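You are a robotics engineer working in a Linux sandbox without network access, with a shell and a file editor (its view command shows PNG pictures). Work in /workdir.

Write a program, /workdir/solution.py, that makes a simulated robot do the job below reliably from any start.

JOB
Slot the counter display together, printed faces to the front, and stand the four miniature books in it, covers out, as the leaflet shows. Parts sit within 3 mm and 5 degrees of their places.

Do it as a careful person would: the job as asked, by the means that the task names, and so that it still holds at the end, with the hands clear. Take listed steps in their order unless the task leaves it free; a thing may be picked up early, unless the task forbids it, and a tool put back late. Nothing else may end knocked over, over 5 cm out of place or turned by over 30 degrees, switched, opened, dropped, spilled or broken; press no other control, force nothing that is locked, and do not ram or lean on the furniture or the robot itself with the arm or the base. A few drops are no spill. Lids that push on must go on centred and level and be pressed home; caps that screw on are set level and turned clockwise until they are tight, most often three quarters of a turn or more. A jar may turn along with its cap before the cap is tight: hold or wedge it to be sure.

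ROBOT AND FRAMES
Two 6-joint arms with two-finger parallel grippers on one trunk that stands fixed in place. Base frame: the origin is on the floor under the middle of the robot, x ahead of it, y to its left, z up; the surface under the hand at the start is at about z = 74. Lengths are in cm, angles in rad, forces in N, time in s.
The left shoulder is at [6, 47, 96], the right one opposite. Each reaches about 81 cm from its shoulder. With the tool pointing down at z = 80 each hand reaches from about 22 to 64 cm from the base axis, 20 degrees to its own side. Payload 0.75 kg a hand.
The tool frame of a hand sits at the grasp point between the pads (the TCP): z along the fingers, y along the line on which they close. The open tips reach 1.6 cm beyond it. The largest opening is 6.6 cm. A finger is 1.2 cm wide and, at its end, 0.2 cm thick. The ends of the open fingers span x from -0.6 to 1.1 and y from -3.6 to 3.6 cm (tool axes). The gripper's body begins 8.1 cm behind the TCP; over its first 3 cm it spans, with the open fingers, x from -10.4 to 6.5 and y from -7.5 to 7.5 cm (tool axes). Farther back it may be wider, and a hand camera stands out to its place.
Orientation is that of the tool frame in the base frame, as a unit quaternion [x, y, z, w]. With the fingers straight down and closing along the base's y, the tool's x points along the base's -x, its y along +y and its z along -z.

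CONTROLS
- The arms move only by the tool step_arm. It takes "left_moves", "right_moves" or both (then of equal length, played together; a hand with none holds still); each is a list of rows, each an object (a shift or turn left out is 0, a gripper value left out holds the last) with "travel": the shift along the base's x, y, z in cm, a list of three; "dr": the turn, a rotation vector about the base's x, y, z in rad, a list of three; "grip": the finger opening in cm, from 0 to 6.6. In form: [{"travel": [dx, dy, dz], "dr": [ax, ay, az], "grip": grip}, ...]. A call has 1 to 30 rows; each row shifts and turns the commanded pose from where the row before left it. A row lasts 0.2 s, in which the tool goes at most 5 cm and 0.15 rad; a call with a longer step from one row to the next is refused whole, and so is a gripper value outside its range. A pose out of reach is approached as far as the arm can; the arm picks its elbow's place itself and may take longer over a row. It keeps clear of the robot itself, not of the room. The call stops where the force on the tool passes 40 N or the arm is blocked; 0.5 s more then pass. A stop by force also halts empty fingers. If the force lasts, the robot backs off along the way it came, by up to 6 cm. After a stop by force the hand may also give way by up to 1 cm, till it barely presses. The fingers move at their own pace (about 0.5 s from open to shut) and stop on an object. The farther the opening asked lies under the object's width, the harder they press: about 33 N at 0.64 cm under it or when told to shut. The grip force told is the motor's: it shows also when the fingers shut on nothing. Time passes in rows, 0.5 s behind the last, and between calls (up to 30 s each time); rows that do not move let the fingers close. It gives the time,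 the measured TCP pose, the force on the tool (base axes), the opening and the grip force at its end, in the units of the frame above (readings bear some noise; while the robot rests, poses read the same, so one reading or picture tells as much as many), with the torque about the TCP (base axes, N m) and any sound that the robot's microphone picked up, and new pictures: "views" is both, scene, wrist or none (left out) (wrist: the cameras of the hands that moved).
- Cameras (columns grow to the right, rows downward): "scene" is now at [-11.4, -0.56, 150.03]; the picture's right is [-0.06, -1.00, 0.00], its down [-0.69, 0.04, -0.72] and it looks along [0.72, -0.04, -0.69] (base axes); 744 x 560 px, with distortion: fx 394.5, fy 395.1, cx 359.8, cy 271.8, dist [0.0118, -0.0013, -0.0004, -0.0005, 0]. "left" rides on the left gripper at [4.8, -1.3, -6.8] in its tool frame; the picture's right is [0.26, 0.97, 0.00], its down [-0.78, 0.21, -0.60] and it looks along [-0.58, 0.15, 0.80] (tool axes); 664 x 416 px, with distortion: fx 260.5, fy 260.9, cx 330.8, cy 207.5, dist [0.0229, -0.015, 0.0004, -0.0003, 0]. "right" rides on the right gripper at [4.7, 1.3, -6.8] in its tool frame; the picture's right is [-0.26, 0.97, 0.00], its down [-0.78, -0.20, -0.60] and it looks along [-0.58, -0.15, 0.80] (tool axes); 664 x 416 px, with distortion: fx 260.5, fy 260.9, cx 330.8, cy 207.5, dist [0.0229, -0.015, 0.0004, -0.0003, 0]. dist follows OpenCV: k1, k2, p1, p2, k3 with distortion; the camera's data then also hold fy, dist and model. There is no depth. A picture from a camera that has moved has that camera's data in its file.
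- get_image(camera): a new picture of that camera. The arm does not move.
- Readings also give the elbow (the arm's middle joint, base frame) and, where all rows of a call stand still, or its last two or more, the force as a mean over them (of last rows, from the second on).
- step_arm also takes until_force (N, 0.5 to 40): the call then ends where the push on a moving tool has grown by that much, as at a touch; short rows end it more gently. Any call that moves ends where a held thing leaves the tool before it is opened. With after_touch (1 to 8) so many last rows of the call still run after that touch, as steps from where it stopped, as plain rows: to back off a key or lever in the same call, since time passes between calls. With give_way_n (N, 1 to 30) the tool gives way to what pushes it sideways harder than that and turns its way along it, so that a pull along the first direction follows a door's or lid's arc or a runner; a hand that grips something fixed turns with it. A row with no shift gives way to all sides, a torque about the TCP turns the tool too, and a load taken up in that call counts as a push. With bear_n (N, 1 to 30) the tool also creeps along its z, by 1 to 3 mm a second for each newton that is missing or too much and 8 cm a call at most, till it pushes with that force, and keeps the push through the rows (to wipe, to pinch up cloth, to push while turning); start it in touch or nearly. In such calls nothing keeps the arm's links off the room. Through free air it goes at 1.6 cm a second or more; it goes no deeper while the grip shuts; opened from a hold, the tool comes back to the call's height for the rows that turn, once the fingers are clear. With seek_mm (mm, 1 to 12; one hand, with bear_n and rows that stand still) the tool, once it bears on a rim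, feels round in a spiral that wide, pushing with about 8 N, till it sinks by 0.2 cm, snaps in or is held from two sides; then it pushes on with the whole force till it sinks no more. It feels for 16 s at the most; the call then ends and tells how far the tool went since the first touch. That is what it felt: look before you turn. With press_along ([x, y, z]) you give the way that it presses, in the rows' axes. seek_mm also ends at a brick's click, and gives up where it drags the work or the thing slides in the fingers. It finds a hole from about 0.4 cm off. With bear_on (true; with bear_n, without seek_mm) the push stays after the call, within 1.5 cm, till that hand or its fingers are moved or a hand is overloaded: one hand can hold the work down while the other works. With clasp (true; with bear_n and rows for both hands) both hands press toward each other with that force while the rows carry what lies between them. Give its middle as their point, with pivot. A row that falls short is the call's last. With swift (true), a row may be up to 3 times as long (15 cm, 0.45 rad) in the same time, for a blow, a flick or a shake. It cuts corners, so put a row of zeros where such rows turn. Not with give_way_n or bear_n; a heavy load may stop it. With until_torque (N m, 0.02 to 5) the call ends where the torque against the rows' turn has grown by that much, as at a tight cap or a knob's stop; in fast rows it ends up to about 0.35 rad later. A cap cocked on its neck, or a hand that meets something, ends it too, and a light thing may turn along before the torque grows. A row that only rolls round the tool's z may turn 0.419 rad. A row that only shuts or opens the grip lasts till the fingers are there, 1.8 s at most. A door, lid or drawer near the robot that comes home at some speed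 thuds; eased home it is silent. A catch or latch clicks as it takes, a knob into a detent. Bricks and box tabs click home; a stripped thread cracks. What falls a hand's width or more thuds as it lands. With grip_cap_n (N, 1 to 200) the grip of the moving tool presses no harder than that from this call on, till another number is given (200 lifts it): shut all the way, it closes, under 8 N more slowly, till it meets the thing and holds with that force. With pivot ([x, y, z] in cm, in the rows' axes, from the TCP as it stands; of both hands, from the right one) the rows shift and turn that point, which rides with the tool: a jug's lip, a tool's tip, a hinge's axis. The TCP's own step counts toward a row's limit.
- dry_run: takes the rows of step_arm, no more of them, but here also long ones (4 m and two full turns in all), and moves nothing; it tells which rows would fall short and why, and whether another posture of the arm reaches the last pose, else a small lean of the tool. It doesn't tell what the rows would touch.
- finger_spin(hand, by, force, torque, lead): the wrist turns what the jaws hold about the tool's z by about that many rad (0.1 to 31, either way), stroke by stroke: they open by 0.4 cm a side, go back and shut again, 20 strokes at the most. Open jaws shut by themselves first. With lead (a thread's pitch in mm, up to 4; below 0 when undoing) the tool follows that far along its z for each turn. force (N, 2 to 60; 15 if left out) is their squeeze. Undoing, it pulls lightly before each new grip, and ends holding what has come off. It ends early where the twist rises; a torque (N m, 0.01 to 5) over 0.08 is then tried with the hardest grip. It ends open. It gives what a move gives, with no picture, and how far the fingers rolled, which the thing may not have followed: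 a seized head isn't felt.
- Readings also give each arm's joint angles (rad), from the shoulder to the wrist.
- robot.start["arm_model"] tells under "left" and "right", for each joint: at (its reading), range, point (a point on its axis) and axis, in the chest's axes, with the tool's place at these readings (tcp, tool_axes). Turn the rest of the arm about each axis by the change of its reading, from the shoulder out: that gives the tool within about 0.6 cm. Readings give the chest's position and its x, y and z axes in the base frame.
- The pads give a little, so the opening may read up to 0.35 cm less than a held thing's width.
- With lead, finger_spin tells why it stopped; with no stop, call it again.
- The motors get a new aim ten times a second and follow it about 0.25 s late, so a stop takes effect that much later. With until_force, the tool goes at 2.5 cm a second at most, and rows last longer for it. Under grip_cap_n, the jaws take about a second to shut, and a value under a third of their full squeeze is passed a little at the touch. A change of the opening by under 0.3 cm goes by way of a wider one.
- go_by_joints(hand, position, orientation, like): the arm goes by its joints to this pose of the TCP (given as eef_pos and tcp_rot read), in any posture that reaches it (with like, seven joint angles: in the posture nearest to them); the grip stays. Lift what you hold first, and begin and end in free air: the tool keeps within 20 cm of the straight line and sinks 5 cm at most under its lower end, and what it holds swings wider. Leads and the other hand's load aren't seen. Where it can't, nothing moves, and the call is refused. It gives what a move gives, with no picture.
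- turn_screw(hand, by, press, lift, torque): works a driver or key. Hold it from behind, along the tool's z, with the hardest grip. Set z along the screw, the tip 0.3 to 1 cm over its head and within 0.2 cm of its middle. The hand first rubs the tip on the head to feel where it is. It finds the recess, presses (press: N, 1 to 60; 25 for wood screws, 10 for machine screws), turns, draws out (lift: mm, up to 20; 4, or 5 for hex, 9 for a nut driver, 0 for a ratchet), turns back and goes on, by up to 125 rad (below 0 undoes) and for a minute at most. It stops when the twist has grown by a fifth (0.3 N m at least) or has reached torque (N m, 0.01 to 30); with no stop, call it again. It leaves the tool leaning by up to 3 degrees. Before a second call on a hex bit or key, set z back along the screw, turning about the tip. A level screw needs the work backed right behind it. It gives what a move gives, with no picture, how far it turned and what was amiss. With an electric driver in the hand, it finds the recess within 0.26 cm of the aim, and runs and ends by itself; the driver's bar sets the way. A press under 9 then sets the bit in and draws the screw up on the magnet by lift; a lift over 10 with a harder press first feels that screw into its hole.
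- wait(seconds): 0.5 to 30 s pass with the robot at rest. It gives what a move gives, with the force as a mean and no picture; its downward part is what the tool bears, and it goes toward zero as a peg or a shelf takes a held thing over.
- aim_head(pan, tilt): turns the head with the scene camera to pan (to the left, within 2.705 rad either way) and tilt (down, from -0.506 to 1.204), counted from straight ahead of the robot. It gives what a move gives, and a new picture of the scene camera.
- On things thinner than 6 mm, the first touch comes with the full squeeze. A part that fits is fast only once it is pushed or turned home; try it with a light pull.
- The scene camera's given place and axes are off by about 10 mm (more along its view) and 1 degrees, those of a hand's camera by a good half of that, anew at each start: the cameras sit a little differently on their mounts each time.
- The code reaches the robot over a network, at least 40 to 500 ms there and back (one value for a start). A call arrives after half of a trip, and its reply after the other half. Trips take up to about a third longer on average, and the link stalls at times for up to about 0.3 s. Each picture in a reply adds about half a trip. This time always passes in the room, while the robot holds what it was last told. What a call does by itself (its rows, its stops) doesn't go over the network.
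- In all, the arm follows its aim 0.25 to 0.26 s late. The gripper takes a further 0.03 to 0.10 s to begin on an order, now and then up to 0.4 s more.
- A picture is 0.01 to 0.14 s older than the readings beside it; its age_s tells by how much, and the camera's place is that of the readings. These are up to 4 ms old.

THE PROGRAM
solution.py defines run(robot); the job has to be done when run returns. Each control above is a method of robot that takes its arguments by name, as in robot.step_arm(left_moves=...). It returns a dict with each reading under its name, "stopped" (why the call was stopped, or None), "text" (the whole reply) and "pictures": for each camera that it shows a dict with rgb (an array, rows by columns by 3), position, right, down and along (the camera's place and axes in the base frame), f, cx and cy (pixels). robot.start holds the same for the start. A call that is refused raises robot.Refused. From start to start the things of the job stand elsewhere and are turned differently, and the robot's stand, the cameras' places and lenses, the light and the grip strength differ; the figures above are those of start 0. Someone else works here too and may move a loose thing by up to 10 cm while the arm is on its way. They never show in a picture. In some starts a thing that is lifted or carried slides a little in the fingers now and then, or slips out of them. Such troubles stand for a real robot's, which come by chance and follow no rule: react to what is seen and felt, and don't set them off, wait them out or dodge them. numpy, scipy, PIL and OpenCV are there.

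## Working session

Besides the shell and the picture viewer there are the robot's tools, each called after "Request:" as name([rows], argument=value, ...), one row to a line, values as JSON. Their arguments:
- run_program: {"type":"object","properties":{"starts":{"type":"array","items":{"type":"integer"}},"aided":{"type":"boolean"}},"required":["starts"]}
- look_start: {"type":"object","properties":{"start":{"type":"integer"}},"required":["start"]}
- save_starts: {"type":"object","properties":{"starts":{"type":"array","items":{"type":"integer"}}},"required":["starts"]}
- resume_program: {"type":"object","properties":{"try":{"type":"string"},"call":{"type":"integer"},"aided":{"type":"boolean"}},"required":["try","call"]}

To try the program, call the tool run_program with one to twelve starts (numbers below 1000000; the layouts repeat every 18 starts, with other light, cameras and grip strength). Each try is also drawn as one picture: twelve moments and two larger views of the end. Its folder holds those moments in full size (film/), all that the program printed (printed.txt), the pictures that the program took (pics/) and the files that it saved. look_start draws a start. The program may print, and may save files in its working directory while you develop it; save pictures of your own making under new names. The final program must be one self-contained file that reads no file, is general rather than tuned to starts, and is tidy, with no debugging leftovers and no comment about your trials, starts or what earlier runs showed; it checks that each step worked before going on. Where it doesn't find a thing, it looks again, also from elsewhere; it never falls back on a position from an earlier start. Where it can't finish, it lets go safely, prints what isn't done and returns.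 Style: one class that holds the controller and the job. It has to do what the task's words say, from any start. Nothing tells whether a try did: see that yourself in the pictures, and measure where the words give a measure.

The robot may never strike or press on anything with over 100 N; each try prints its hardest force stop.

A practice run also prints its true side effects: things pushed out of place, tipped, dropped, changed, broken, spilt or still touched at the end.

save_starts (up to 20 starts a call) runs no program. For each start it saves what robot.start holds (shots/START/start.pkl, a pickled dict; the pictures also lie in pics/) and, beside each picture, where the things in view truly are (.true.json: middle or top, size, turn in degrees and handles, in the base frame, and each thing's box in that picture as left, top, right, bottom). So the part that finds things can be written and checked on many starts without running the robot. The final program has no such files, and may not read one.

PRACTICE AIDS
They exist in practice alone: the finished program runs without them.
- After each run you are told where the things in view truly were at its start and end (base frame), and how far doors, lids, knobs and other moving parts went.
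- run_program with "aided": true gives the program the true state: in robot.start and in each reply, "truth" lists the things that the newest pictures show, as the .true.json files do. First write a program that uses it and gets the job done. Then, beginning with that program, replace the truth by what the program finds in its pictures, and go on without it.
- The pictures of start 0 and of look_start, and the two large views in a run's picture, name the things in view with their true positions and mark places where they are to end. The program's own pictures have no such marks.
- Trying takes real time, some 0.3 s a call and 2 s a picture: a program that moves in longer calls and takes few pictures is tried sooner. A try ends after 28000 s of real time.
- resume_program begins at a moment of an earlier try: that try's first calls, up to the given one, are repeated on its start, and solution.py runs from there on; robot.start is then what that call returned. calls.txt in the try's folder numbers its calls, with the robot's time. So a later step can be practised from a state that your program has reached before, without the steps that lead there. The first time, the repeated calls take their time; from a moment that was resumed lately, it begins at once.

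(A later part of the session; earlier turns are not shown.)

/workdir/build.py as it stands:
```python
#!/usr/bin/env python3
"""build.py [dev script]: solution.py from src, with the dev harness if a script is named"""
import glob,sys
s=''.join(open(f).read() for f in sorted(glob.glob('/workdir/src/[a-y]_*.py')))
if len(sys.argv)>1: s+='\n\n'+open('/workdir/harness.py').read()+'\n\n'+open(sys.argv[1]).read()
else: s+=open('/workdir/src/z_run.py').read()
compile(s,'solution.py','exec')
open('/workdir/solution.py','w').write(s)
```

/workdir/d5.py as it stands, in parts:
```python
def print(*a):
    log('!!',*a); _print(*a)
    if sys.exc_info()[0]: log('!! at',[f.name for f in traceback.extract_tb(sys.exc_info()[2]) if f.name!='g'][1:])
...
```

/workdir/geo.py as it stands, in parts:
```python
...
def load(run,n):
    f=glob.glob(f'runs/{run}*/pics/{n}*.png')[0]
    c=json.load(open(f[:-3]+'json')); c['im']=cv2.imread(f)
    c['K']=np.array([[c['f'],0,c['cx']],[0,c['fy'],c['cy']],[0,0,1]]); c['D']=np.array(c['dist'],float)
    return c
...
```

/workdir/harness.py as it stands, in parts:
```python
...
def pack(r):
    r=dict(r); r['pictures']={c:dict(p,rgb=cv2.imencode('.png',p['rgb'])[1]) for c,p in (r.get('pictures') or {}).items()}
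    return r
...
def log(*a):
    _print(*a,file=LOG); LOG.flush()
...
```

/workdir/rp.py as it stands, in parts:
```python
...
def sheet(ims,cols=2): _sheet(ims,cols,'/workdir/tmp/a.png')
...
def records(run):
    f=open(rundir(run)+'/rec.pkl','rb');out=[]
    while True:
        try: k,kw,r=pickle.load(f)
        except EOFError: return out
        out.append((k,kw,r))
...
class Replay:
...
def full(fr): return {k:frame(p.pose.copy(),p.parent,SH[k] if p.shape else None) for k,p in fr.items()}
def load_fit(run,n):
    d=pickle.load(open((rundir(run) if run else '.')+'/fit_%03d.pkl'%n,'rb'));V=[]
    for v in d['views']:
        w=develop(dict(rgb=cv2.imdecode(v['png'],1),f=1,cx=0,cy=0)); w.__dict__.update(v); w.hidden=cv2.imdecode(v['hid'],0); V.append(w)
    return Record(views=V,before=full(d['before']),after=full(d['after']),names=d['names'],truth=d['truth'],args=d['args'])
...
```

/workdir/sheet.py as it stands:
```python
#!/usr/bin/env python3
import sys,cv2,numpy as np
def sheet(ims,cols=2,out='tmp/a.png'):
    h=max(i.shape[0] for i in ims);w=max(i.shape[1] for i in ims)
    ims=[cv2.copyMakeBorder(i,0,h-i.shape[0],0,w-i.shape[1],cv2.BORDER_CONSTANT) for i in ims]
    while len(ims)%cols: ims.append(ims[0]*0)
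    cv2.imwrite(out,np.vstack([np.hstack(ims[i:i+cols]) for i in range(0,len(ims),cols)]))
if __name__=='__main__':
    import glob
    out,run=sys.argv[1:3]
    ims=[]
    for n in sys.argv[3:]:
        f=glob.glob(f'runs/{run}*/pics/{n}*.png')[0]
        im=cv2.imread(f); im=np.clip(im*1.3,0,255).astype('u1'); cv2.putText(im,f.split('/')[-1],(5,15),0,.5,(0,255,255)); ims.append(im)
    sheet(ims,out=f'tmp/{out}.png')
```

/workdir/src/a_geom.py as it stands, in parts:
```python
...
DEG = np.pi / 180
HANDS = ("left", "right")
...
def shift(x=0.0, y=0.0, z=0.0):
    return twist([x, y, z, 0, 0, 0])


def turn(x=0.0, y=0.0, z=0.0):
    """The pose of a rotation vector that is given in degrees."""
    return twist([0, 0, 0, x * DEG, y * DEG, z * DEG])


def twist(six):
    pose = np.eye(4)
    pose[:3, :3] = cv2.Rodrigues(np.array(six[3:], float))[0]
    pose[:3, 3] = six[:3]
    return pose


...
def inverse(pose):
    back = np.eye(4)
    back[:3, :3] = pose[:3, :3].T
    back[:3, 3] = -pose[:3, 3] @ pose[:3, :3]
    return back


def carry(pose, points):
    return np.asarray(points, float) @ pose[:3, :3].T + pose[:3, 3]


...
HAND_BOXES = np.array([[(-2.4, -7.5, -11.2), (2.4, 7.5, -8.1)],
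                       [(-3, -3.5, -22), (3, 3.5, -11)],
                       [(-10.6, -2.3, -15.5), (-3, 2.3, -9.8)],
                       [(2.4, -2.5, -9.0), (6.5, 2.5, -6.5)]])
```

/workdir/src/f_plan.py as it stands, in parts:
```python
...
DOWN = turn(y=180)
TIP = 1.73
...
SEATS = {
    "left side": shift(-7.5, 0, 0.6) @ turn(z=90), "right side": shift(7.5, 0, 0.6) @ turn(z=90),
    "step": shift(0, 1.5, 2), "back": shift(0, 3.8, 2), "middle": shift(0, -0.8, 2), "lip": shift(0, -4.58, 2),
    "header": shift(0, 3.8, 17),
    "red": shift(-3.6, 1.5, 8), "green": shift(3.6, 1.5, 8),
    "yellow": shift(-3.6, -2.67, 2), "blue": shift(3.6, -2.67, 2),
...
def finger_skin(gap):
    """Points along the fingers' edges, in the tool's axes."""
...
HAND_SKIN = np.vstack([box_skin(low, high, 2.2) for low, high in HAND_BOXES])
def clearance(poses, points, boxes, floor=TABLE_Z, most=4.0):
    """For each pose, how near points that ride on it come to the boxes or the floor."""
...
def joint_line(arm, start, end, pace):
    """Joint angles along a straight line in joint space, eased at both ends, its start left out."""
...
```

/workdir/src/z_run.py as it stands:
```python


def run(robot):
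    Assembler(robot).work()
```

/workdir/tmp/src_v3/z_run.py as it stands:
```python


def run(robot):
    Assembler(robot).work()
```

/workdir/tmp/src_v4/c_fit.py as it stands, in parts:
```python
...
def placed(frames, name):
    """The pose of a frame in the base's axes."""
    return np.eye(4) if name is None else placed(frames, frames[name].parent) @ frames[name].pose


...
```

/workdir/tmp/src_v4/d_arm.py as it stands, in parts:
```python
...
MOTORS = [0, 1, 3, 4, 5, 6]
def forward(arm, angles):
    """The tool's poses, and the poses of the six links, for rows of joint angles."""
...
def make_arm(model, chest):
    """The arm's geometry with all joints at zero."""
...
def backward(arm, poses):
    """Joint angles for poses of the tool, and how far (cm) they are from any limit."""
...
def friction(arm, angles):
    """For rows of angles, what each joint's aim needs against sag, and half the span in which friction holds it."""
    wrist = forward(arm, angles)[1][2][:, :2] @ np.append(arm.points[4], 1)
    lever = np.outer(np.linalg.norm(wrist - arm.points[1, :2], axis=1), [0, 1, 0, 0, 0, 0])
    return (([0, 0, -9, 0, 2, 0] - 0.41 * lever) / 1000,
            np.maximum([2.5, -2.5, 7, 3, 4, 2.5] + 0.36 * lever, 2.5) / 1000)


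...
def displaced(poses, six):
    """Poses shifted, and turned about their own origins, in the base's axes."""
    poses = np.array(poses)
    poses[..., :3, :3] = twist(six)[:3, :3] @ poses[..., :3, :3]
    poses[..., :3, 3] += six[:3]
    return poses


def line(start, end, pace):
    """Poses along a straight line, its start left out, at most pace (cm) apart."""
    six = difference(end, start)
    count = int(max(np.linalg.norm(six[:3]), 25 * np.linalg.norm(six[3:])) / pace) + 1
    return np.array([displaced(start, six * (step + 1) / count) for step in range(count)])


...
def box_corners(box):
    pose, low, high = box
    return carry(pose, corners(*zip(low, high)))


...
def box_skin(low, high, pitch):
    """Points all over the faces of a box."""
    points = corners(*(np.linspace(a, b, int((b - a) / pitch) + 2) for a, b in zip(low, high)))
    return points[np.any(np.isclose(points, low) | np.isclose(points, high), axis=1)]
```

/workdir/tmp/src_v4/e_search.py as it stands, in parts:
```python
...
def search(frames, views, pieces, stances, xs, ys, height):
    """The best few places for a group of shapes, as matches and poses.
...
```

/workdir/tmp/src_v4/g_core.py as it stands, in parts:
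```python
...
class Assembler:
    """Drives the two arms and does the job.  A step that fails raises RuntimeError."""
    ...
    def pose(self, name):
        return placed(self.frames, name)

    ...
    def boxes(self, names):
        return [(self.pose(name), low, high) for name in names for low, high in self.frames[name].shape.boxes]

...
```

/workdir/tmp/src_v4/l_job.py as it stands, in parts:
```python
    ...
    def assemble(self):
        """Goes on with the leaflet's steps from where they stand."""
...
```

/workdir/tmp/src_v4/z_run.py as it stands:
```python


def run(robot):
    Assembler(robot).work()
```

View /workdir/tmp/a.png

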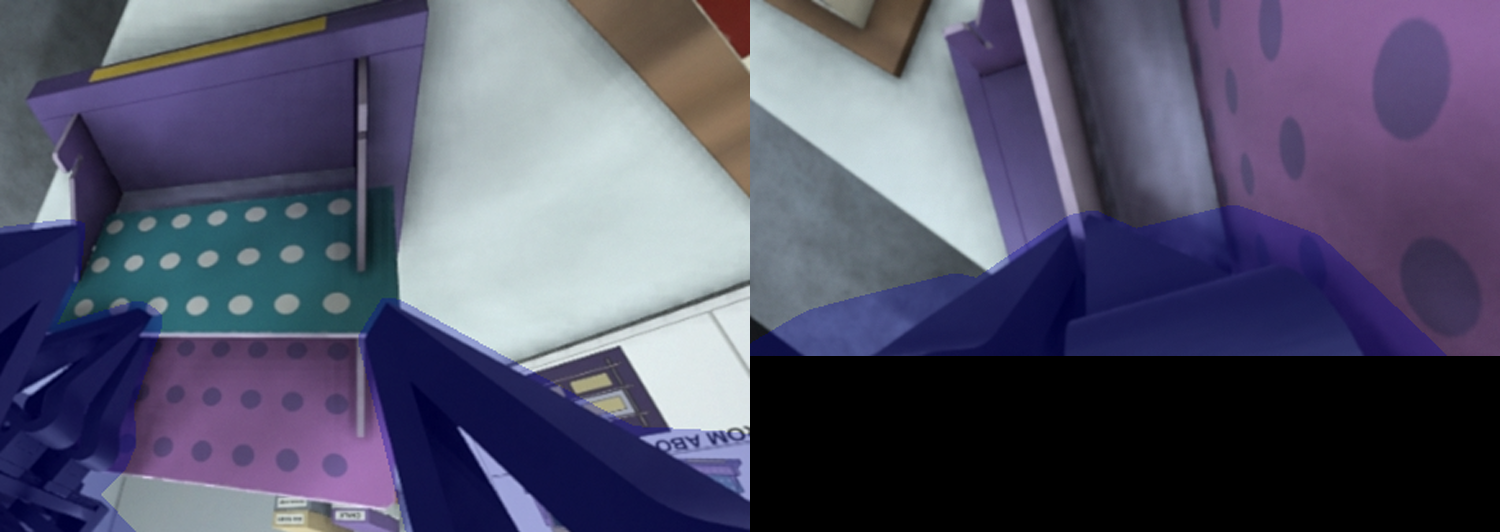

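```bash
cd /workdir && cat > t26.py <<'E'
from rp import *
run='024_start67'
for k in (60,84,92,100,108):
    f=load_fit(run,k); fr=f.after
    tool=placed(fr,'right'); b=[(placed(fr,'back'),*fr['back'].shape.boxes[0])]
    o=inverse(placed(fr,'plinth')@SEATS['middle'])
    print(k,'h %.2f'%(o@placed(fr,'middle'))[2,3],'tilt %.1f'%(np.arccos(-tool[2,2])/DEG),'tip',carry(o@tool,[0,0,TIP]),'x axis',(o@tool)[:3,0],[round(float(clearance(tool,box_skin(*bb,.5),b)[0]),2) for bb in HAND_BOXES],clearance(tool,finger_skin(.2),b))
E
python3 t26.py; W=260 ./lg2 024_start67 '^\[564 ' | grep -vE '^\[[0-9]+ [0-9]+s\] (cross|lip|header|side h|red|green|yellow|blue)' | head -24; ls runs/024_start67/pics | tail -22 | tr '\n' ' '
```

```text
60 h 9.56 tilt 9.9 tip [ 3.01 -0.09 17.27] x axis [-0.99 -0.    0.17] [4.0, 4.0, 4.0, 4.0] [3.9]
84 h 2.02 tilt 24.5 tip [ 2.72 -0.03  9.55] x axis [-0.91 -0.    0.41] [0.54, 3.6, 3.24, 2.37] [1.65]
92 h 2.42 tilt 28.7 tip [ 2.82 -0.08  9.86] x axis [-0.88  0.    0.48] [0.68, 3.74, 3.45, 2.4] [1.62]
100 h 2.82 tilt 29.0 tip [ 2.88 -0.02 10.25] x axis [-0.87  0.    0.48] [1.05, 4.0, 3.71, 2.67] [1.65]
108 h 2.76 tilt 31.7 tip [ 2.92 -0.   10.18] x axis [-0.85  0.    0.52] [0.89, 3.9, 3.68, 2.44] [1.53]
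[564 998s] THRUST r miss [-.17 -.08 .84] rot [.4 1. .8]
[565 1001s] wiggle .25 [-.37 -.13 2.49] [-.37 .02 2.14]
[566 1004s] wiggle .35 [-.38 -.19 2.48] [-.39 .07 2.14]
[568 1004s] fit#129 left+right middle 219/0.89 moved [.29 .01 -.09 -.2 -2.09 -.66] err [0 .04 .02] .6 .8s
[568 1004s] PUSHED to 1.50 middle ends [.01 -.07 2.11] [.01 .05 2.31] lean .5 mid [-.05 -.05 2.21] true [-.07 -.05 2.2] yaw 0 tilt 1 Fz 14.9
!! Trouble: the middle does not go home
!! at ['assemble', 'fit_in', 'fit_in', 'lower']
[568 1004s] RECOVER
[571 1012s] reckon left [. 0 . 0 . -5.]
[574 1012s] fit#130 scene+left+right cross holder 163/0.29 header 45/0.00 back 105/0.25 left side 119/0.14 moved [. 0 . 0 . .] err [.12 -.01 -.] .3 1.4s
[575 1022s] reckon left [-1. 0 . 5. 0 -5.]
[578 1022s] fit#131 scene+left+right side holder 243/0.77 moved [. -.06 0 0 0 -.03] err [-.15 .15 -.01] -.3 .4s
[582 1030s] fit#132 scene+left+right side holder 336/0.72 moved [-.01 .04 0 0 0 .19] err [-.11 .17 -.01] -.1 .4s
!! Trouble: the cross holder is not to be seen
!! at ['recover', 'recover', 'take_stock', 'seek']
[583 1037s] PUT middle [52.09 7.65 74.] -100
[586 1061s] reckon right [-3. 0 37. 13. -8. -23.]
[588 1061s] fit#133 right+scene middle 85/0.77 plinth 94/0.44 back 95/0.03 left side 128/0.04 right side 50/0.09 moved [-.17 -.17 .02 .29 -.63 .92] err [-.11 .09 .11] .4 1.0s
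[589 1061s] END left side fault .00 true [-3.6 4.88 -6.9] yaw 43 tilt 90
[589 1061s] END right side fault .02 true [.95 -9.19 -7.2] yaw -180 tilt 98
[589 1061s] END step fault .07 true [.14 .05 .] yaw 0 tilt 0
[589 1061s] END back fault .00 true [-11.08 -9.57 -1.5] yaw 43 tilt 90
!! Not in place: left side, back, middle, lip, header, red, green, yellow, blue
614_left.json 614_left.png 615_right.json 615_right.png 617_scene.json 617_scene.png 618_left.json 618_left.png 619_right.json 619_right.png 621_scene.json 621_scene.png 622_left.json 622_left.png 623_right.json 623_right.png 628_right.json 628_right.png 629_scene.json 629_scene.png 630_scene.json 630_scene.png 
```

```bash
cd /workdir && cat > t27.py <<'E'
from rp import *
run,h,a,b=sys.argv[1],sys.argv[2],int(sys.argv[3]),int(sys.argv[4])
rec=records(run); st=rec[0][2]; arm=make_arm(st['arm_model'][h],st['chest position'])
q0=np.array(st[h+'_joint angles'])[MOTORS]
P=forward(arm,q0+friction(arm,q0)[0][0])[0][0]
np.set_printoptions(precision=0)
ref=None
for i,(k,kw,r) in enumerate(rec):
    if k=='step_arm' and h+'_moves' in kw:
        Ps=[]
        for row in kw[h+'_moves']:
            P=displaced(P,np.array(row.get('travel',[0]*3)+row.get('dr',[0]*3))); Ps.append(P)
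        if a<=i<=b:
            A=backward(arm,Ps)[0]; q=np.array(r[h+'_joint angles'])[MOTORS]
            if ref is None: ref=q; print(q*1000, 'sag,span',*[x[0]*1000 for x in friction(arm,q)])
            print(i,'aim',(A[-1]-ref)*1000,'q',(q-ref)*1000,'aim-q',(A[-1]-q)*1000,'range',np.ptp(A,axis=0)*1000)
E
python3 t27.py 024_start67 right 270 273;python3 t27.py 024_start67 right 284 300; for s in 52 53; do echo == $s; W=170 ./lg2 024_start$s 'TAKE step' | sed -n '/checkpoint right side/,/checkpoint step/p' | grep -E "slid|!! T|fit#.*left\+right|^\[[0-9 s]*\] (left|right) side" | cut -c1-150 | head -22; done
```

```text
[ 1072.   637.  1058.   -47.  1220. -2958.] sag,span [  0. -21.  -9.   0.   2.   0.] [ 2. 16.  7.  3.  4.  2.]
270 aim [ -5.  -2. -25.  -5.  16.   1.] q [0. 0. 0. 0. 0. 0.] aim-q [ -5.  -2. -25.  -5.  16.   1.] range [ 0. 39. 39.  1. 45.  3.]
271 aim [ -4. -24. -22.  -4.  15.  -1.] q [ 1.  0. -4.  0.  3.  1.] aim-q [ -5. -24. -18.  -4.  12.  -2.] range [ 2.  0. 63.  0. 61.  0.]
272 aim [ -4. -24. -22.  -4.  17.   0.] q [ 1. -2. -2.  0.  5.  1.] aim-q [ -5. -22. -20.  -4.  12.  -1.] range [ 2.  0. 63.  0. 61.  0.]
273 aim [ -4. -26. -19.  -4.  15.   0.] q [ 0. -2.  0.  0.  2.  1.] aim-q [ -4. -24. -19.  -4.  13.  -1.] range [ 2.  0. 63.  0. 61.  0.]
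[ 1077.   668.  1054.   -58.  1199. -2944.] sag,span [  0. -22.  -9.   0.   2.   0.] [ 2. 17.  7.  3.  4.  2.]
284 aim [ -3.  -5. -18.  -7.  11.   4.] q [0. 0. 0. 0. 0. 0.] aim-q [ -3.  -5. -18.  -7.  11.   4.] range [ 5. 12. 49.  6. 54.  6.]
285 aim [ -4. -23. -14.  -4.   7.  -0.] q [ 2. -1.  0. -1.  4.  0.] aim-q [ -6. -22. -14.  -3.   3.  -0.] range [ 2.  0. 50.  0. 48.  0.]
286 aim [ -4. -24. -10.  -5.   2.  -0.] q [ 2. -1. 11.  0. -7. -2.] aim-q [ -6. -23. -21.  -5.   9.   2.] range [ 2.  0. 50.  0. 48.  0.]
287 aim [ -6. -24. -12.  -4.   3.  -2.] q [ 0. -1.  0.  0.  0. -6.] aim-q [ -6. -23. -12.  -4.   3.   4.] range [ 0.  0. 50.  0. 47.  0.]
290 aim [  2.  17. -56. -15.  41.   7.] q [  3.  21. -40.  -8.  37.   5.] aim-q [ -1.  -4. -16.  -7.   4.   2.] range [ 4. 15. 41.  4. 41.  6.]
291 aim [  1.  -1. -53. -12.  38.   5.] q [  3.  21. -36.  -8.  35.   7.] aim-q [ -2. -22. -17.  -4.   3.  -2.] range [ 3.  0. 50.  0. 47.  0.]
292 aim [  1.  -1. -53. -12.  37.   7.] q [  5.  21. -42.  -8.  37.   7.] aim-q [ -4. -22. -11.  -4.   0.  -0.] range [ 3.  0. 50.  0. 47.  0.]
293 aim [  1.  -1. -51. -12.  35.   7.] q [  3.  21. -31.  -8.  28.   7.] aim-q [ -2. -22. -20.  -4.   7.  -0.] range [ 2.  0. 50.  0. 47.  0.]
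296 aim [ -1.   1. -21. -12.   8.  14.] q [ 3.  0.  4. -8. -3. 12.] aim-q [ -4.   1. -25.  -4.  11.   2.] range [ 2. 39. 27.  0. 40.  3.]
297 aim [ -1. -23. -13. -12.   2.  12.] q [ 3.  0.  9. -7. -7. 12.] aim-q [ -4. -23. -22.  -5.   9.  -0.] range [ 2.  0. 50.  0. 47.  0.]
298 aim [ -2. -23. -14. -11.   3.  12.] q [ 3.  0.  9. -7. -5. 12.] aim-q [ -5. -23. -23.  -4.   8.  -0.] range [ 2.  0. 50.  0. 47.  0.]
299 aim [ -2. -23. -16. -11.   3.  12.] q [ 3.  0.  5. -7. -2. 12.] aim-q [ -5. -23. -21.  -4.   5.  -0.] range [ 2.  0. 50.  0. 47.  0.]
== 52
[168 352s] fit#35 left+right step 144/0.82 moved [.07 -.1 .05 .45 .63 -.06] err [.18 .07 .12] .5 .5s
[171 356s] fit#36 left+right step 143/0.83 moved [-.1 .04 -.06 -.23 -.04 -.34] err [.21 .11 .01] .3 1.1s
[172 360s] slid [.25 -1.34 11.24] [.17 -2.85 11.15] miss [-.01 .14 .31 .29 -.26 .]
[174 360s] fit#37 left+right step 142/0.83 moved [.06 -.03 -.04 .21 -.38 -.15] err [.21 .17 .06] .8 1.9s
[175 363s] slid [-.56 -1.3 11.27] [-.65 -2.91 11.23] miss [-.04 .08 .36 .28 .01 -.42]
[176 365s] slid [-.6 -1.2 9.46] [-.69 -2.81 9.38] miss [.05 .03 .23 .43 -.06 -.4]
[178 365s] fit#38 left+right step 153/0.85 moved [.14 -.05 -.08 -.25 .13 .49] err [.16 .14 -.06] 1.2 1.0s
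[179 369s] slid [-.16 -2.19 8.51] [-.16 -2.23 8.39] miss [-.04 .21 .46 .54 -.12 -.17]
[181 369s] fit#39 left+right step 145/0.89 moved [.01 -.03 .1 -.14 0 -.1] err [.11 .08 -.04] .7 .7s
!! Trouble: the step does not go in
[187 380s] fit#40 scene+left+right cross holder 207/0.67 moved [-.01 -.05 0 . .01 -.5] err [.2 .21 -.01] -.1 2.7s
[187 380s] left side [41.9 3.94 74.62] -44 err [-.01 .13 .01] .1 
[187 380s] right side [31.4 -6.81 74.59] -44 err [.1 .1 -.01] .0 
[191 389s] fit#41 left+right step 140/0.87 moved [-.11 0 .16 .67 -.2 .12] err [.05 .21 .09] .8 .8s
[194 393s] fit#42 left+right step 165/0.85 moved [0 .05 -.04 -.08 -.33 -.17] err [.2 .13 .01] -.3 1.1s
[195 397s] slid [.12 -1.37 11.01] [.04 -2.93 11.07] miss [-.07 .13 .13 -.09 .24 -.25]
[197 397s] fit#43 left+right step 148/0.87 moved [-.02 .03 .07 -.03 .11 .02] err [.12 .17 .01] -.2 1.4s
[198 400s] slid [-.78 -1.31 11.12] [-.87 -2.89 11.08] miss [-.06 .08 .21 .16 -.1 -.3]
[199 402s] slid [-.81 -1.21 9.21] [-.9 -2.79 9.18] miss [.03 .03 0 .12 -.06 -.29]
[201 402s] fit#44 left+right step 150/0.86 moved [.02 -.12 -.06 .26 -.66 -.18] err [.12 .23 .04] -.4 .7s
[202 406s] slid [-.18 -2.07 8.35] [-.18 -2.06 8.25] miss [.07 .13 .31 .44 -.11 .06]
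[204 406s] fit#45 left+right step 146/0.88 moved [.1 .05 .06 -.15 .76 .26] err [.08 .13 -.04] .5 .6s
== 53
```

```bash
cd /workdir && cat > t28.py <<'E'
from rp import *
run,n,a,b=sys.argv[1],int(sys.argv[2]),int(sys.argv[3]),int(sys.argv[4])
R=Replay(run); R.i=n
j=n
while 'left_joint angles' not in R.rec[j][2]: j-=1
R.start=dict(R.start,**{k:v for k,v in R.rec[j][2].items() if k!='pictures'})
class D(Dev):
    def play(s,hand,path,gap=None,free=True):
        q0=hand.angles.copy(); sag=hand.sag.copy(); aim=hand.aim.copy()
        super().play(hand,path,gap,free)
        if R.i>=a:
            with np.printoptions(precision=1): print(R.i,'want',(path[-1]-q0)*1000,'first',(path[0]-q0)[0].round(4)*1000,'got',(hand.angles-q0)*1000,'sag',sag*1000,'aim-q',(hand.aim-hand.angles)*1000)
        if R.i>=b: sys.exit()
m=D(R); m.assemble()
E
python3 t28.py 024_start67 254 270 293 | cut -c1-220;  W=170 ./lg2 024_start53 'checkpoint right side' | sed -n '1,/checkpoint step/p' | grep -E "slid|!! T|^\[[0-9 s]*\] (left|right) side" | cut -c1-150 | head -40
```

```text
resumed /workdir/runs/024_start67/ck_254_back_473.0.pkl
270 want [  12.   -56.1  153.3  -35.5 -151.4   35.7] first 12.0 got [  11.  -61.  164.  -40. -162.   37.] sag [ -2.  -15.9   6.2  -4.5  -3.    3.8] aim-q [  1.5 -16.1  -6.5  -3.    5.5   5. ]
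271 want [ 3.   0.  -3.   0.   4.9  0. ] first 1.7 got [ 1.  0. -4.  0.  3.  1.] sag [ -1.5 -15.9   0.9  -2.2   2.3   3.1] aim-q [  1.9 -37.4  -0.2  -2.2   2.1   2.1]
272 want [2.  0.  1.  0.  1.9 0. ] first 1.2 got [ 0. -2.  2.  0.  2.  0.] sag [ -1.5 -15.9   1.6  -2.2   3.7   3.1] aim-q [  1.9 -35.4  -1.4  -2.2   1.6   3.1]
273 want [ 2.   0.   2.   0.  -2.4  0. ] first 1.2 got [-1.  0.  2.  0. -3.  0.] sag [ -1.5 -15.9   1.1  -2.2   3.7   3.1] aim-q [  2.9 -37.4  -0.9  -2.2   2.2   3.1]
276 want [  0.   15.2   8.7   0.  -17.3   0. ] first 0.0 got [  0.  11.  15.   0. -25.  -1.] sag [ -1.5 -15.9   1.1  -2.2   3.9   3.1] aim-q [ -1.5 -16.8  -7.2  -2.2   9.5   4.1]
279 want [  0.   19.6  31.2   0.  -45.    6.6] first 0.0 got [  0.  10.  30.   0. -43.   5.] sag [ -1.5 -15.9   1.1  -2.2   3.9   3.1] aim-q [ -1.5 -11.5   0.3  -2.2  -0.1   7.2]
284 want [  7.1  14.5 -47.3  -9.3  48.8   7.7] first 2.4 got [  4.  12. -49.  -9.  51.   6.] sag [ -1.5 -15.9   1.1  -2.2   3.9   3.1] aim-q [  4.1 -18.6   0.8  -5.5  -0.3   7.3]
285 want [ 2.9  0.   5.4  0.  -5.   0. ] first 1.7 got [ 2. -1.  0. -1.  4.  0.] sag [ -1.5 -15.    1.7  -2.3   3.1   3.7] aim-q [  0.8 -35.7   5.1  -1.3  -7.9   3.7]
286 want [  1.3   0.    7.    0.  -10.1   0. ] first 0.9 got [  0.   0.  11.   1. -11.  -2.] sag [ -1.5 -15.    3.6  -2.3  -0.    3.7] aim-q [  1.2 -36.7  -2.4  -3.3  -1.2   5.7]
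287 want [ 0.   0.  -4.   0.   0.7  0. ] first 0.0 got [ -2.   0. -11.   0.   7.  -4.] sag [ -1.5 -15.    2.2  -2.3   0.3   3.7] aim-q [  0.5 -36.7   7.2  -2.3  -8.    7.7]
290 want [  7.7  23.7 -39.2  -7.8  34.1  11.1] first 3.9 got [  3.  22. -40.  -8.  37.  11.] sag [ -1.5 -15.    4.7  -2.3  -1.9   3.7] aim-q [  5.6 -18.5   3.5  -5.1  -6.8   6.3]
291 want [ 4.8  0.   3.5  0.  -4.9  0. ] first 2.6 got [ 0.  0.  4.  0. -2.  2.] sag [ -1.5 -14.4   4.9  -2.3  -2.9   3.7] aim-q [  4.7 -36.3   2.4  -2.3  -7.8   1.7]
292 want [ 4.8  0.  -0.5  0.  -2.9  0. ] first 2.6 got [ 2.  0. -6.  0.  2.  0.] sag [ -1.5 -14.4   4.8  -2.3  -4.    3.7] aim-q [  2.7 -36.3   8.3  -2.3 -10.9   3.7]
293 want [ 2.8  0.   5.5  0.  -4.9  0. ] first 1.6 got [-2.  0. 11.  0. -9.  0.] sag [ -1.5 -14.4   6.7  -2.3  -5.7   3.7] aim-q [  4.7 -36.3  -0.8  -2.3  -3.6   3.7]
[105 229s] slid [-.54 -2.89 11.16] [-.63 -1.27 11.05] miss [-.05 .09 .22 .37 -.24 .47]
[108 232s] slid [.1 -2.78 11.47] [.03 -1.33 11.27] miss [.14 .2 .5 .76 -.33 -.19]
[109 234s] slid [.36 -2.82 9.46] [.27 -1.2 9.42] miss [. .06 .25 .12 -.15 .46]
[112 239s] slid [-.4 -2.05 8.8] [-.4 -1.96 8.52] miss [.19 .22 .7 .88 -.72 .34]
!! Trouble: the step does not go in
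[120 250s] left side [41.14 .1 74.61] -43 err [.25 .05 .01] -.1 
[120 250s] right side [30.89 -10.87 74.6] -43 err [.31 .14 .] -.0 
[131 274s] slid [-.26 -2.6 11.26] [-.33 -1.2 11.13] miss [.05 -.07 .31 .26 -.53 -.42]
[134 277s] slid [.7 -2.79 11.57] [.63 -1.32 11.45] miss [-.08 -.01 .62 .41 -.21 -.14]
[135 280s] slid [.6 -2.68 9.81] [.52 -1.2 9.66] miss [.04 -.01 .55 .38 -.54 -.11]
[138 284s] slid [-.31 -1.99 8.81] [-.31 -2. 8.54] miss [.14 .15 .71 .74 -.77 -.04]
!! Trouble: the step does not go in
[146 294s] left side [41.06 .15 74.59] -43 err [.27 .11 -.01] .0 
[146 294s] right side [30.8 -10.78 74.61] -43 err [.13 .24 .] -.1 
[156 318s] slid [.28 -1.22 11.53] [.21 -2.64 11.39] miss [.08 .02 .58 .39 -.4 .31]
!! Trouble: the step does not go in
[164 329s] left side [41.02 .12 74.58] -43 err [.25 .13 -.02] .0 
[164 329s] right side [30.79 -10.79 74.6] -43 err [.12 .24 -.] -.1 
[175 353s] slid [-.09 -2.63 11.49] [-.17 -1.11 11.38] miss [.11 -.06 .55 .36 -.28 .04]
!! Trouble: the step does not go in
[183 363s] left side [41.02 .15 74.57] -43 err [.21 .13 -.03] -.0 
[183 363s] right side [30.77 -10.75 74.6] -43 err [.07 .26 -.] -.1 
[194 387s] slid [.61 -1.12 10.84] [.53 -2.61 10.87] miss [.04 -.1 -.05 -.24 -.08 .05]
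[197 390s] slid [-.28 -1.14 10.94] [-.37 -2.68 10.98] miss [.02 -.09 .05 -.19 .03 -.15]
[198 392s] slid [-.39 -1.1 9.23] [-.47 -2.64 9.23] miss [.1 -.04 .03 -.17 -.13 -.14]
[201 397s] slid [-.04 -1.81 8.15] [-.04 -1.84 8.03] miss [.12 -.12 .1 .28 -.37 -.13]
[204 401s] slid [.13 .3 2.03] [.13 .21 2.03] miss [.13 -.23 .03 -.2 -.18 -.2]
```

```bash
cd /workdir && cat > t29.py <<'E'
from rp import *
np.set_printoptions(precision=1)
def data(run):
    rec=records(run); st=rec[0][2]; out={}
    for h in HANDS:
        arm=make_arm(st['arm_model'][h],st['chest position'])
        q=np.array(st[h+'_joint angles'])[MOTORS]; A0=q+friction(arm,q)[0][0]
        P=forward(arm,A0)[0][0]; D=[]; gap=6.6
        for i,(k,kw,r) in enumerate(rec):
            if k=='step_arm' and h+'_moves' in kw:
                Ps=[P]
                for row in kw[h+'_moves']:
                    P=displaced(P,np.array(row.get('travel',[0]*3)+row.get('dr',[0]*3))); Ps.append(P)
                if r['stopped'] or any('out of reach' in x for x in r): break
                A=backward(arm,Ps)[0]; q1=np.array(r[h+'_joint angles'])[MOTORS]
                D.append(dict(i=i,A=A,q0=q,q=q1,gap=r[h+'_finger_gap'],sag=friction(arm,q1)[0][0],span=friction(arm,q1)[1][0],F=r[h+'_force']))
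                q=q1
        out[h]=D
    return out
if __name__=='__main__':
    runs=[os.path.basename(d) for d in sorted(glob.glob('/workdir/runs/02[34]_*'))]
    ALL={r:data(r) for r in runs}; pickle.dump(ALL,open('/workdir/tmp/fr.pkl','wb'))
    for run,out in ALL.items():
        s=run[4:]
        for h,D in out.items():
            R=[];S=[]
            for j in range(6):
                X=[];Y=[]
                for d in D:
                    a=d['A'][:,j]; st=np.diff(a); nz=st[np.abs(st)>1e-5]
                    if len(a)<12 or not len(nz) or np.linalg.norm(d['A'][-1]-d['A'][0])<.25: continue
                    sg=np.sign(nz[-1]); run_=0
                    for x in nz[::-1]:
                        if x*sg<0: break
                        run_+=x
                    if abs(run_)>.06 and abs(st[-1])<.03:
                        X.append([1,sg*d['span'][j]]); Y.append(a[-1]-d['q'][j]-d['sag'][j])
                X=np.array(X);Y=np.array(Y)
                if len(Y)<6: R.append(np.nan);S.append(np.nan); continue
                c=np.linalg.lstsq(X,Y,rcond=None)[0]; R.append(c[1]); S.append(1000*np.median(np.abs(Y-X@c))*1.48)
            s+=' %s ratio %s sd %s'%(h[0],np.array(R),np.array(S).round().astype(int))
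        print(s)
E
python3 t29.py 2>&1 | sed 's/  */ /g'
```

```text
/workdir/t29.py:41: RuntimeWarning: invalid value encountered in cast
 s+=' %s ratio %s sd %s'%(h[0],np.array(R),np.array(S).round().astype(int))
start38 l ratio [1. 1. 1.8 1.5 1.6 1.9] sd [ 6 8 8 4 14 4] r ratio [ 0.5 1.1 1. -0.1 1. -0.2] sd [ 3 5 7 7 10 8]
start39 l ratio [0.8 1.3 1.4 1.2 0.8 3.6] sd [ 4 2 7 11 15 14] r ratio [nan 0.8 0.3 nan 0.6 nan] sd [-9223372036854775808 4 3 -9223372036854775808 5 -9223372036854775808]
start41 l ratio [0.3 0.9 0.9 1.4 0.4 0.1] sd [ 4 9 11 4 11 6] r ratio [1. 1.1 1. 1.2 0.4 1.5] sd [ 4 7 11 10 7 7]
start44 l ratio [1.1 1.1 1. 1.8 1.9 0.9] sd [ 3 5 5 8 6 17] r ratio [1.3 1.1 1.2 1.2 1.1 1.6] sd [4 5 6 7 9 7]
start46 l ratio [ 1.2 1. 1.1 0.7 1.6 -1.5] sd [5 6 7 5 7 9] r ratio [0.8 0.9 0.6 0.8 0.1 2.6] sd [ 3 11 16 3 9 9]
start47 l ratio [0.5 1. 1.5 0.9 1.8 1.4] sd [4 5 9 5 7 3] r ratio [0.5 1.1 1.1 1. 1.1 1.8] sd [ 4 8 13 6 16 6]
start48 l ratio [ 0.8 1.1 1. 1.1 1.6 -2. ] sd [6 6 8 7 5 8] r ratio [0.4 1.2 1.5 1. 1.2 0.5] sd [ 3 6 9 6 11 9]
start49 l ratio [ 1. 1. 0.9 1.4 1. -0.1] sd [6 3 8 5 6 5] r ratio [0.9 0.8 1.5 1.2 0.4 2.3] sd [ 6 5 10 8 9 17]
start50 l ratio [0.2 0.9 0.8 1.6 0.3 nan] sd [ 4 2 5 4 8 -9223372036854775808] r ratio [nan nan nan nan nan nan] sd [-9223372036854775808 -9223372036854775808 -9223372036854775808 -9223372036854775808 -9223372036854775808 -9223372036854775808]
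start51 l ratio [1.9 1.1 0.8 1.5 1.5 0.9] sd [4 4 4 5 9 6] r ratio [0.2 1.3 1.5 2. 1.2 nan] sd [ 4 7 17 10 11 -9223372036854775808]
start52 l ratio [0.9 1. 1.2 1.8 1.4 0.6] sd [3 6 5 8 7 5] r ratio [1. 1. 1.3 1.5 1.4 0. ] sd [2 4 6 7 8 4]
start53 l ratio [1.1 1. 1. 1.4 1.3 0.6] sd [5 5 7 4 6 6] r ratio [0.9 1.4 0.8 0.9 1.1 0.4] sd [ 5 9 14 5 9 11]
start54 l ratio [ 1.3 0.8 1.3 1.4 0.9 -0.8] sd [5 7 9 7 8 3] r ratio [0.3 1.1 1.1 1.3 1.3 1.1] sd [4 6 7 6 9 6]
start55 l ratio [ 1.8 0.8 0.9 0.5 1.5 -0.8] sd [ 6 3 11 14 9 27] r ratio [ 1.2 0.8 0.4 0.7 0.6 -0. ] sd [ 2 5 10 5 7 10]
start57 l ratio [ 0.3 1.2 1.9 0.6 1.8 -4.6] sd [ 5 14 14 7 9 14] r ratio [ 0.8 1.2 0.5 0.4 -0.1 1.3] sd [ 4 7 11 6 6 4]
start58 l ratio [ 1.2 1.1 1. 0.5 2.2 -0.5] sd [3 7 9 7 7 6] r ratio [1. 1.4 1.7 0.6 0.9 2.3] sd [ 5 6 15 5 12 9]
start60 l ratio [nan 1.1 1.5 0.1 nan nan] sd [-9223372036854775808 6 18 9 -9223372036854775808 -9223372036854775808] r ratio [nan nan nan nan nan nan] sd [-9223372036854775808 -9223372036854775808 -9223372036854775808 -9223372036854775808 -9223372036854775808 -9223372036854775808]
start61 l ratio [ 1.3 1.1 1.4 2.9 1.5 -0.7] sd [ 2 2 7 8 12 11] r ratio [nan 1. nan nan nan nan] sd [-9223372036854775808 2 -9223372036854775808 -9223372036854775808 -9223372036854775808 -9223372036854775808]
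start63 l ratio [nan 0.8 0.7 nan 1.3 nan] sd [-9223372036854775808 2 3 -9223372036854775808 8 -9223372036854775808] r ratio [nan nan nan nan nan nan] sd [-9223372036854775808 -9223372036854775808 -9223372036854775808 -9223372036854775808 -9223372036854775808 -9223372036854775808]
start67 l ratio [ 0.3 0.7 0.7 1.6 0.9 -0.1] sd [3 4 5 4 4 5] r ratio [0.6 1. 0.9 0.5 0.6 3.8] sd [ 3 9 21 6 7 8]
```

```bash
cd /workdir && cat > t30.py <<'E'
import pickle,re,numpy as np
np.set_printoptions(precision=2,suppress=True,linewidth=200)
ALL=pickle.load(open('tmp/fr.pkl','rb'))
LEAST=np.array([1.3,7,7,7,7,6])/1000
SEQ=[]
for run,out in ALL.items():
    kind={int(m[1]):m[2] for m in re.finditer(r'\[(\d+) \d+s\]\s+(stroke|THRUST)',open('runs/%s/log.txt'%run).read())}
    for h,D in out.items():
        S=[]
        for d in D:
            A=d['A']; st=np.diff(A,axis=0); runv=np.zeros(6)
            for x in st:
                x=np.where(np.abs(x)<2e-4,0,x); runv=np.where(x*runv<0,0,runv)+x
            net=d['q']-d['q0']
            k=kind.get(d['i'],'travel' if np.abs(A[-1]-A[0]).max()>.15 and len(A)!=31 and np.abs(st[-1]).max()<.06 else None)
            if not k: continue
            moved=(np.abs(runv)>d['span']*2+LEAST)|((np.abs(net)>LEAST*1.2)&(net*runv>0))
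            S.append((k,np.sign(runv),moved,A[-1]-d['q']-d['sag'],d['span'],np.abs(net).max()<.1))
        SEQ.append(S)
def sim(beta,ratio=1):
    E={'stroke':[],'THRUST':[],'travel':[]}
    for S in SEQ:
        s=np.zeros(6);p=np.zeros(6)+ratio-1;way=np.zeros(6);rep=0
        for k,d,m,lag,span,short in S:
            e=lag-s-d*span*(1+p)
            E[k].append(np.where(m,e,np.nan))
            if k!='THRUST':
                rep=rep+1 if short else 0
                g=(.5,.8,.5,.35)[min(rep,3)]*m
                dp=np.clip(p+beta*m*(d*way<0)*np.clip(e*d/span,-1.5,1.5),-.4,1)-p
                p+=dp; s+=g*e-dp*d*span; way=np.where(m,d,way)
    return {k:1000*np.sqrt(np.nanmean(np.minimum(np.array(v)**2,.015**2),0)) for k,v in E.items()}
for beta,ratio in ((0,1),(0,1.2),(0,.85),(.04,1),(.08,1),(.15,1),(.25,1)):
    print(beta,ratio,*[f'{k} {v}' for k,v in sim(beta,ratio).items()])
E
python3 t30.py
```

```text
0 1 stroke [2.61 3.75 6.25 6.96 5.8  7.22] THRUST [2.6  4.09 5.99 6.73 5.25 6.85] travel [4.35 5.83 7.59 8.21 7.59 9.08]
0 1.2 stroke [2.83 4.06 6.5  7.02 5.8  7.27] THRUST [2.92 4.21 6.06 6.81 5.25 6.91] travel [4.38 6.26 7.57 8.2  7.66 9.07]
0 0.85 stroke [2.51 3.84 6.17 6.93 5.8  7.2 ] THRUST [2.41 4.1  5.95 6.68 5.25 6.82] travel [4.39 6.46 7.76 8.24 7.6  9.11]
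0.04 1 stroke [2.56 3.76 6.2  6.96 5.81 7.23] THRUST [2.51 4.11 5.98 6.72 5.26 6.85] travel [4.33 5.8  7.57 8.2  7.6  9.07]
0.08 1 stroke [2.56 3.79 6.21 6.97 5.83 7.24] THRUST [2.5  4.13 5.98 6.73 5.26 6.85] travel [4.33 5.83 7.58 8.21 7.61 9.07]
0.15 1 stroke [2.61 3.85 6.27 6.99 5.85 7.29] THRUST [2.53 4.16 5.98 6.77 5.26 6.88] travel [4.34 5.91 7.6  8.22 7.62 9.08]
0.25 1 stroke [2.7  3.96 6.38 7.03 5.88 7.32] THRUST [2.58 4.19 5.98 6.83 5.27 6.9 ] travel [4.35 6.07 7.65 8.23 7.64 9.1 ]
```

```bash
cd /workdir && cat > t31.py <<'E'
from rp import *
np.set_printoptions(precision=1)
for run,i in (('024_start50',55),('024_start60',117),('024_start61',43),('024_start63',82)):
    rec=records(run); st=rec[0][2]; arm=make_arm(st['arm_model']['right'],st['chest position'])
    q=np.array(rec[i][2]['right_joint angles'])[MOTORS]; T,L=forward(arm,q); T=T[0]
    print(run,'elbow',carry(L[2][0],arm.points[2]),'wrist',carry(L[3][0],arm.points[4]),'tcp',T[:3,3],'x',T[:3,0],'z',T[:3,2],'left',rec[i][2]['left_eef_pos'])
    for b in HAND_BOXES:
        c=box_corners((T,*b)); print('    minx',c[c[:,0].argmin()],'minz',c[c[:,2].argmin()])
E
python3 t31.py; grep -rn "dry_run" *.py | head -5; grep -l "robot's body" runs/*/printed.txt runs/*/log.txt runs/*/calls.txt 2>/dev/null | head
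```

```text
024_start50 elbow [ 10.5 -33.1 122.9] wrist [ 16.9 -13.4 101.1] tcp [ 23.2 -10.1  82.5] x [-0.5 -0.8 -0.3] z [ 0.3  0.2 -0.9] left [42.63, 6.93, 91.8]
    minx [12.5 -9.4 91. ] minz [13.5 -8.8 88.1]
    minx [ 11.9 -14.  101.5] minz [ 15.4 -12.2  91.2]
    minx [18.1 -9.  97.6] minz [19.9 -8.  92.2]
    minx [ 15.  -15.2  88.4] minz [ 15.8 -14.8  86.1]
024_start60 elbow [ 12.  -32.7 122.3] wrist [ 21.  -11.  103.7] tcp [ 21.4 -11.3  83.7] x [-0.3 -1.   0. ] z [ 0. -0. -1.] left [43.49, -0.46, 91.51]
    minx [ 13.3 -11.3  94.8] minz [14.7 -6.8 91.7]
    minx [ 16.8 -12.9 105.7] minz [18.6 -7.2 94.6]
    minx [19.7 -7.5 99.2] minz [21.9 -0.3 93.4]
    minx [ 17.  -16.7  92.7] minz [ 18.2 -12.8  90.2]
024_start61 elbow [ 10.6 -28.6 120. ] wrist [ 14.7 -12.1  95.3] tcp [32.1 -8.5 86.2] x [ 0.4 -0.7  0.6] z [ 0.9  0.2 -0.5] left [31.89, 38.14, 100.68]
    minx [ 19.8 -14.3  84.9] minz [ 22.5 -13.8  83.5]
    minx [ 10.9 -13.   92.1] minz [ 20.5 -11.   87.1]
    minx [13.4 -5.9 85.5] minz [18.4 -4.8 82.8]
    minx [ 24.9 -13.6  90. ] minz [ 27.1 -13.1  88.9]
024_start63 elbow [  8.4 -34.2 123.6] wrist [ 12.1 -14.9 101. ] tcp [ 23.3 -13.5  84.5] x [-0.4 -0.8 -0.4] z [ 0.6  0.1 -0.8] left [43.23, 1.84, 91.3]
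    minx [ 10.6 -12.1  89.6] minz [ 12.4 -11.9  87. ]
    minx [  7.2 -15.5 100. ] minz [ 13.3 -14.8  91. ]
    minx [ 14.2 -10.8  97.3] minz [ 17.4 -10.4  92.6]
    minx [ 13.7 -18.1  88.5] minz [ 15.1 -18.   86.4]
```

```bash
cd /workdir && cat > d6.py <<'E'
def run(robot):
    m=Assembler(robot); out=[]
    rng=np.random.default_rng(1)
    for name,count in (('right',450),('left',150)):
        hand=m.hands[name]; n=0
        while n<count:
            end=shift(rng.uniform(8,32),hand.side*rng.uniform(-15,50),rng.uniform(76,100))@twist([0,0,0,*rng.normal(0,.55,2),0])@turn(z=rng.uniform(-180,180))@DOWN
            start=shift(14,0,6)@end
            ang,room=backward(hand.arm,line(start,end,2))
            if room.min()<2 or np.abs(np.diff(ang,axis=0)).max()>.4: continue
            path=joint_line(hand.arm,hand.angles,ang[0],6)
            path=path[np.unique(np.linspace(0,len(path)-1,12).astype(int))]
            poses=np.array([m.pose(name),*forward(hand.arm,path)[0],*line(forward(hand.arm,ang[0])[0][0],end,1.0)])[:31]
            rows=[{'travel':d[:3].tolist(),'dr':d[3:].tolist()} for d in map(difference,poses[1:],poses)]
            n+=1
            try: r=robot.dry_run(**{name+'_moves':rows})
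            except robot.Refused as e: print(e); continue
            out.append((name,poses,r['text']))
            if n<3: print(r['text'][:500])
    pickle.dump((pack(robot.start),out),open('body.pkl','wb'))
E
./build.py d6.py
```

```text
(no output)
```

Request:
run_program(starts=[0], aided=true)

```text
start 0: the program ran to its end; ended at 246 s after 600 calls; force stops 0; side effects: none; picture: runs/025_start0/film.png
truly, at the start (base frame, cm): display plinth middle [55.6, 0.5, 75.0], turned 172.0 degrees; side panel middle [54.1, 24.6, 82.5], turned -95.0 degrees; side panel middle [53.4, 17.7, 82.5], turned -95.0 degrees; front lip middle [35.5, -30.0, 76.6], turned -87.0 degrees; middle panel middle [55.2, -28.8, 79.2], turned -87.0 degrees; back panel middle [61.0, -28.5, 83.3], turned -87.0 degrees; card step middle [35.7, -1.2, 77.0], turned -29.0 degrees; header sign middle [49.0, -29.2, 78.8], turned -87.0 degrees; red miniature book middle [42.9, 17.8, 78.9], turned 175.0 degrees; green miniature book middle [38.9, 27.4, 78.9], turned -19.0 degrees; yellow miniature book middle [43.8, 27.2, 78.9], turned 175.0 degrees; blue miniature book middle [36.4, 18.5, 78.9], turned 175.0 degrees; side panel holder middle [47.8, 22.1, 75.1], turned -95.0 degrees; cross panel holder middle [48.5, -29.3, 75.0], turned -87.0 degrees; counter display leaflet middle [77.5, -3.0, 87.3], turned -90.0 degrees
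truly, at the end (base frame, cm): display plinth middle [55.6, 0.5, 75.0], turned 172.0 degrees; side panel middle [54.1, 24.6, 82.5], turned -95.0 degrees; side panel middle [53.4, 17.7, 82.5], turned -95.0 degrees; front lip middle [35.5, -30.0, 76.6], turned -87.0 degrees; middle panel middle [55.2, -28.8, 79.2], turned -87.0 degrees; back panel middle [61.0, -28.5, 83.3], turned -87.0 degrees; card step middle [35.7, -1.2, 77.0], turned -29.0 degrees; header sign middle [49.0, -29.2, 78.8], turned -87.0 degrees; red miniature book middle [42.9, 17.8, 78.9], turned 175.0 degrees; green miniature book middle [38.9, 27.4, 78.9], turned -19.0 degrees; yellow miniature book middle [43.8, 27.2, 78.9], turned 175.0 degrees; blue miniature book middle [36.4, 18.5, 78.9], turned 175.0 degrees; side panel holder middle [47.8, 22.1, 75.1], turned -95.0 degrees; cross panel holder middle [48.5, -29.3, 75.0], turned -87.0 degrees; counter display leaflet middle [77.5, -3.0, 87.3], turned -90.0 degrees
every row is in reach
every row is in reach
every row is in reach
every row is in reach
```

```bash
cd /workdir && cat > t32.py <<'E'
from rp import *
import re,collections
st,out=pickle.load(open('/workdir/runs/025_start0/body.pkl','rb'))
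C=collections.Counter(re.sub(r'[-0-9.]+','#',t)[:110] for _,_,t in out)
for k,v in C.most_common(8): print(v,k)
print([t for _,_,t in out if 'body' in t][0][:700])
np.set_printoptions(precision=1)
P=[]
for name,poses,t in out:
    m=re.search(r'row (\d+): the arm would meet the robot.s body; short by ([0-9.]+) cm',t)
    arm=make_arm(st['arm_model'][name],st['chest position'])
    if m:
        k=int(m[1]); 
        if k>12: P.append((name,1,poses[k],arm)); P.append((name,0,poses[k-1],arm))
    elif 'every row' in t: P.append((name,0,poses[-1],arm))
pickle.dump(P,open('/workdir/tmp/body.pkl','wb'))
print(len(P),sum(p[1] for p in P))
import matplotlib; matplotlib.use('Agg'); import matplotlib.pyplot as plt
fig,ax=plt.subplots(1,3,figsize=(16,6))
for name,bad,T,arm in P:
    if bad:
        q=backward(arm,T)[0][0]; L=forward(arm,q)[1]
        pts=np.vstack([carry(T,HAND_SKIN),carry(T,finger_skin(6.6))])
        p=pts[pts[:,0].argmin()]; 
        ax[0].plot(p[0],p[1],'r.'); ax[1].plot(p[0],p[2],'r.'); p=pts[pts[:,2].argmin()]; ax[2].plot(p[0],p[2],'b.')
plt.savefig('/workdir/tmp/a.png')
E
python3 t32.py
```

```text
415 every row is in reach
20 right hand would fall short: row #, #, # (row #: the arm would meet the robot's body; short by # cm and # rad;
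16 right hand would fall short: row #, # (row #: the arm would meet the robot's body; short by # cm and # rad; no
14 right hand would fall short: row #, #, #, # (row #: the arm would meet the robot's body; short by # cm and # r
13 right hand would fall short: row #, #, #, #, #, #, # (row #: the arm would meet the robot's body; short by # c
11 right hand would fall short: row #, #, #, #, # (row #: the arm would meet the robot's body; short by # cm and 
11 right hand would fall short: row # (row #: the arm would meet the robot's body; short by # cm and # rad; no cl
8 right hand would fall short: row #, #, #, #, #, # (row #: the arm would meet the robot's body; short by # cm a
right hand would fall short: row 17, 18, 19, 20, 21 (row 17: the arm would meet the robot's body; short by 1.0 cm and 0.0 rad; no clear posture reaches the last pose from here)
751 168Traceback (most recent call last):
  File "/workdir/t32.py", line 18, in <module>
    import matplotlib; matplotlib.use('Agg'); import matplotlib.pyplot as plt
    ^^^^^^^^^^^^^^^^^
ModuleNotFoundError: No module named 'matplotlib'
```

```bash
cd /workdir && cat > t33.py <<'E'
from rp import *
P=pickle.load(open('/workdir/tmp/body.pkl','rb'))
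def pts(T,arm):
    q=backward(arm,T)[0][0]; L=forward(arm,q)[1]
    return np.vstack([carry(T,HAND_SKIN),carry(T,finger_skin(6.6))])
ims=[]
for y0,y1 in ((-5,5),(5,10),(10,15),(15,22),(22,35),(35,60)):
    im=np.full((500,450,3),255,np.uint8)
    for x in range(0,30,5): cv2.line(im,(x*14+30,0),(x*14+30,500),(200,230,200)); cv2.putText(im,str(x),(x*14+30,495),0,.4,(0,0,0))
    for z in range(72,120,4): cv2.line(im,(0,int(480-(z-72)*10)),(450,int(480-(z-72)*10)),(200,230,200)); cv2.putText(im,str(z),(0,int(480-(z-72)*10)),0,.4,(0,0,0))
    for b,c in ((1,(0,0,255)),(0,(90,90,90))):
        for name,bad,T,arm in P:
            if bad==b:
                p=pts(T,arm); p=p[(np.abs(p[:,1])>y0)&(np.abs(p[:,1])<y1)]
                for x,_,z in p: cv2.circle(im,(int(x*14+30),int(480-(z-72)*10)),1+(not b),c,-1)
    cv2.putText(im,'|y| %d..%d'%(y0,y1),(40,20),0,.6,(255,0,0)); ims.append(im)
sheet(ims,3)
E
python3 t33.py
```

```text
(no output)
```

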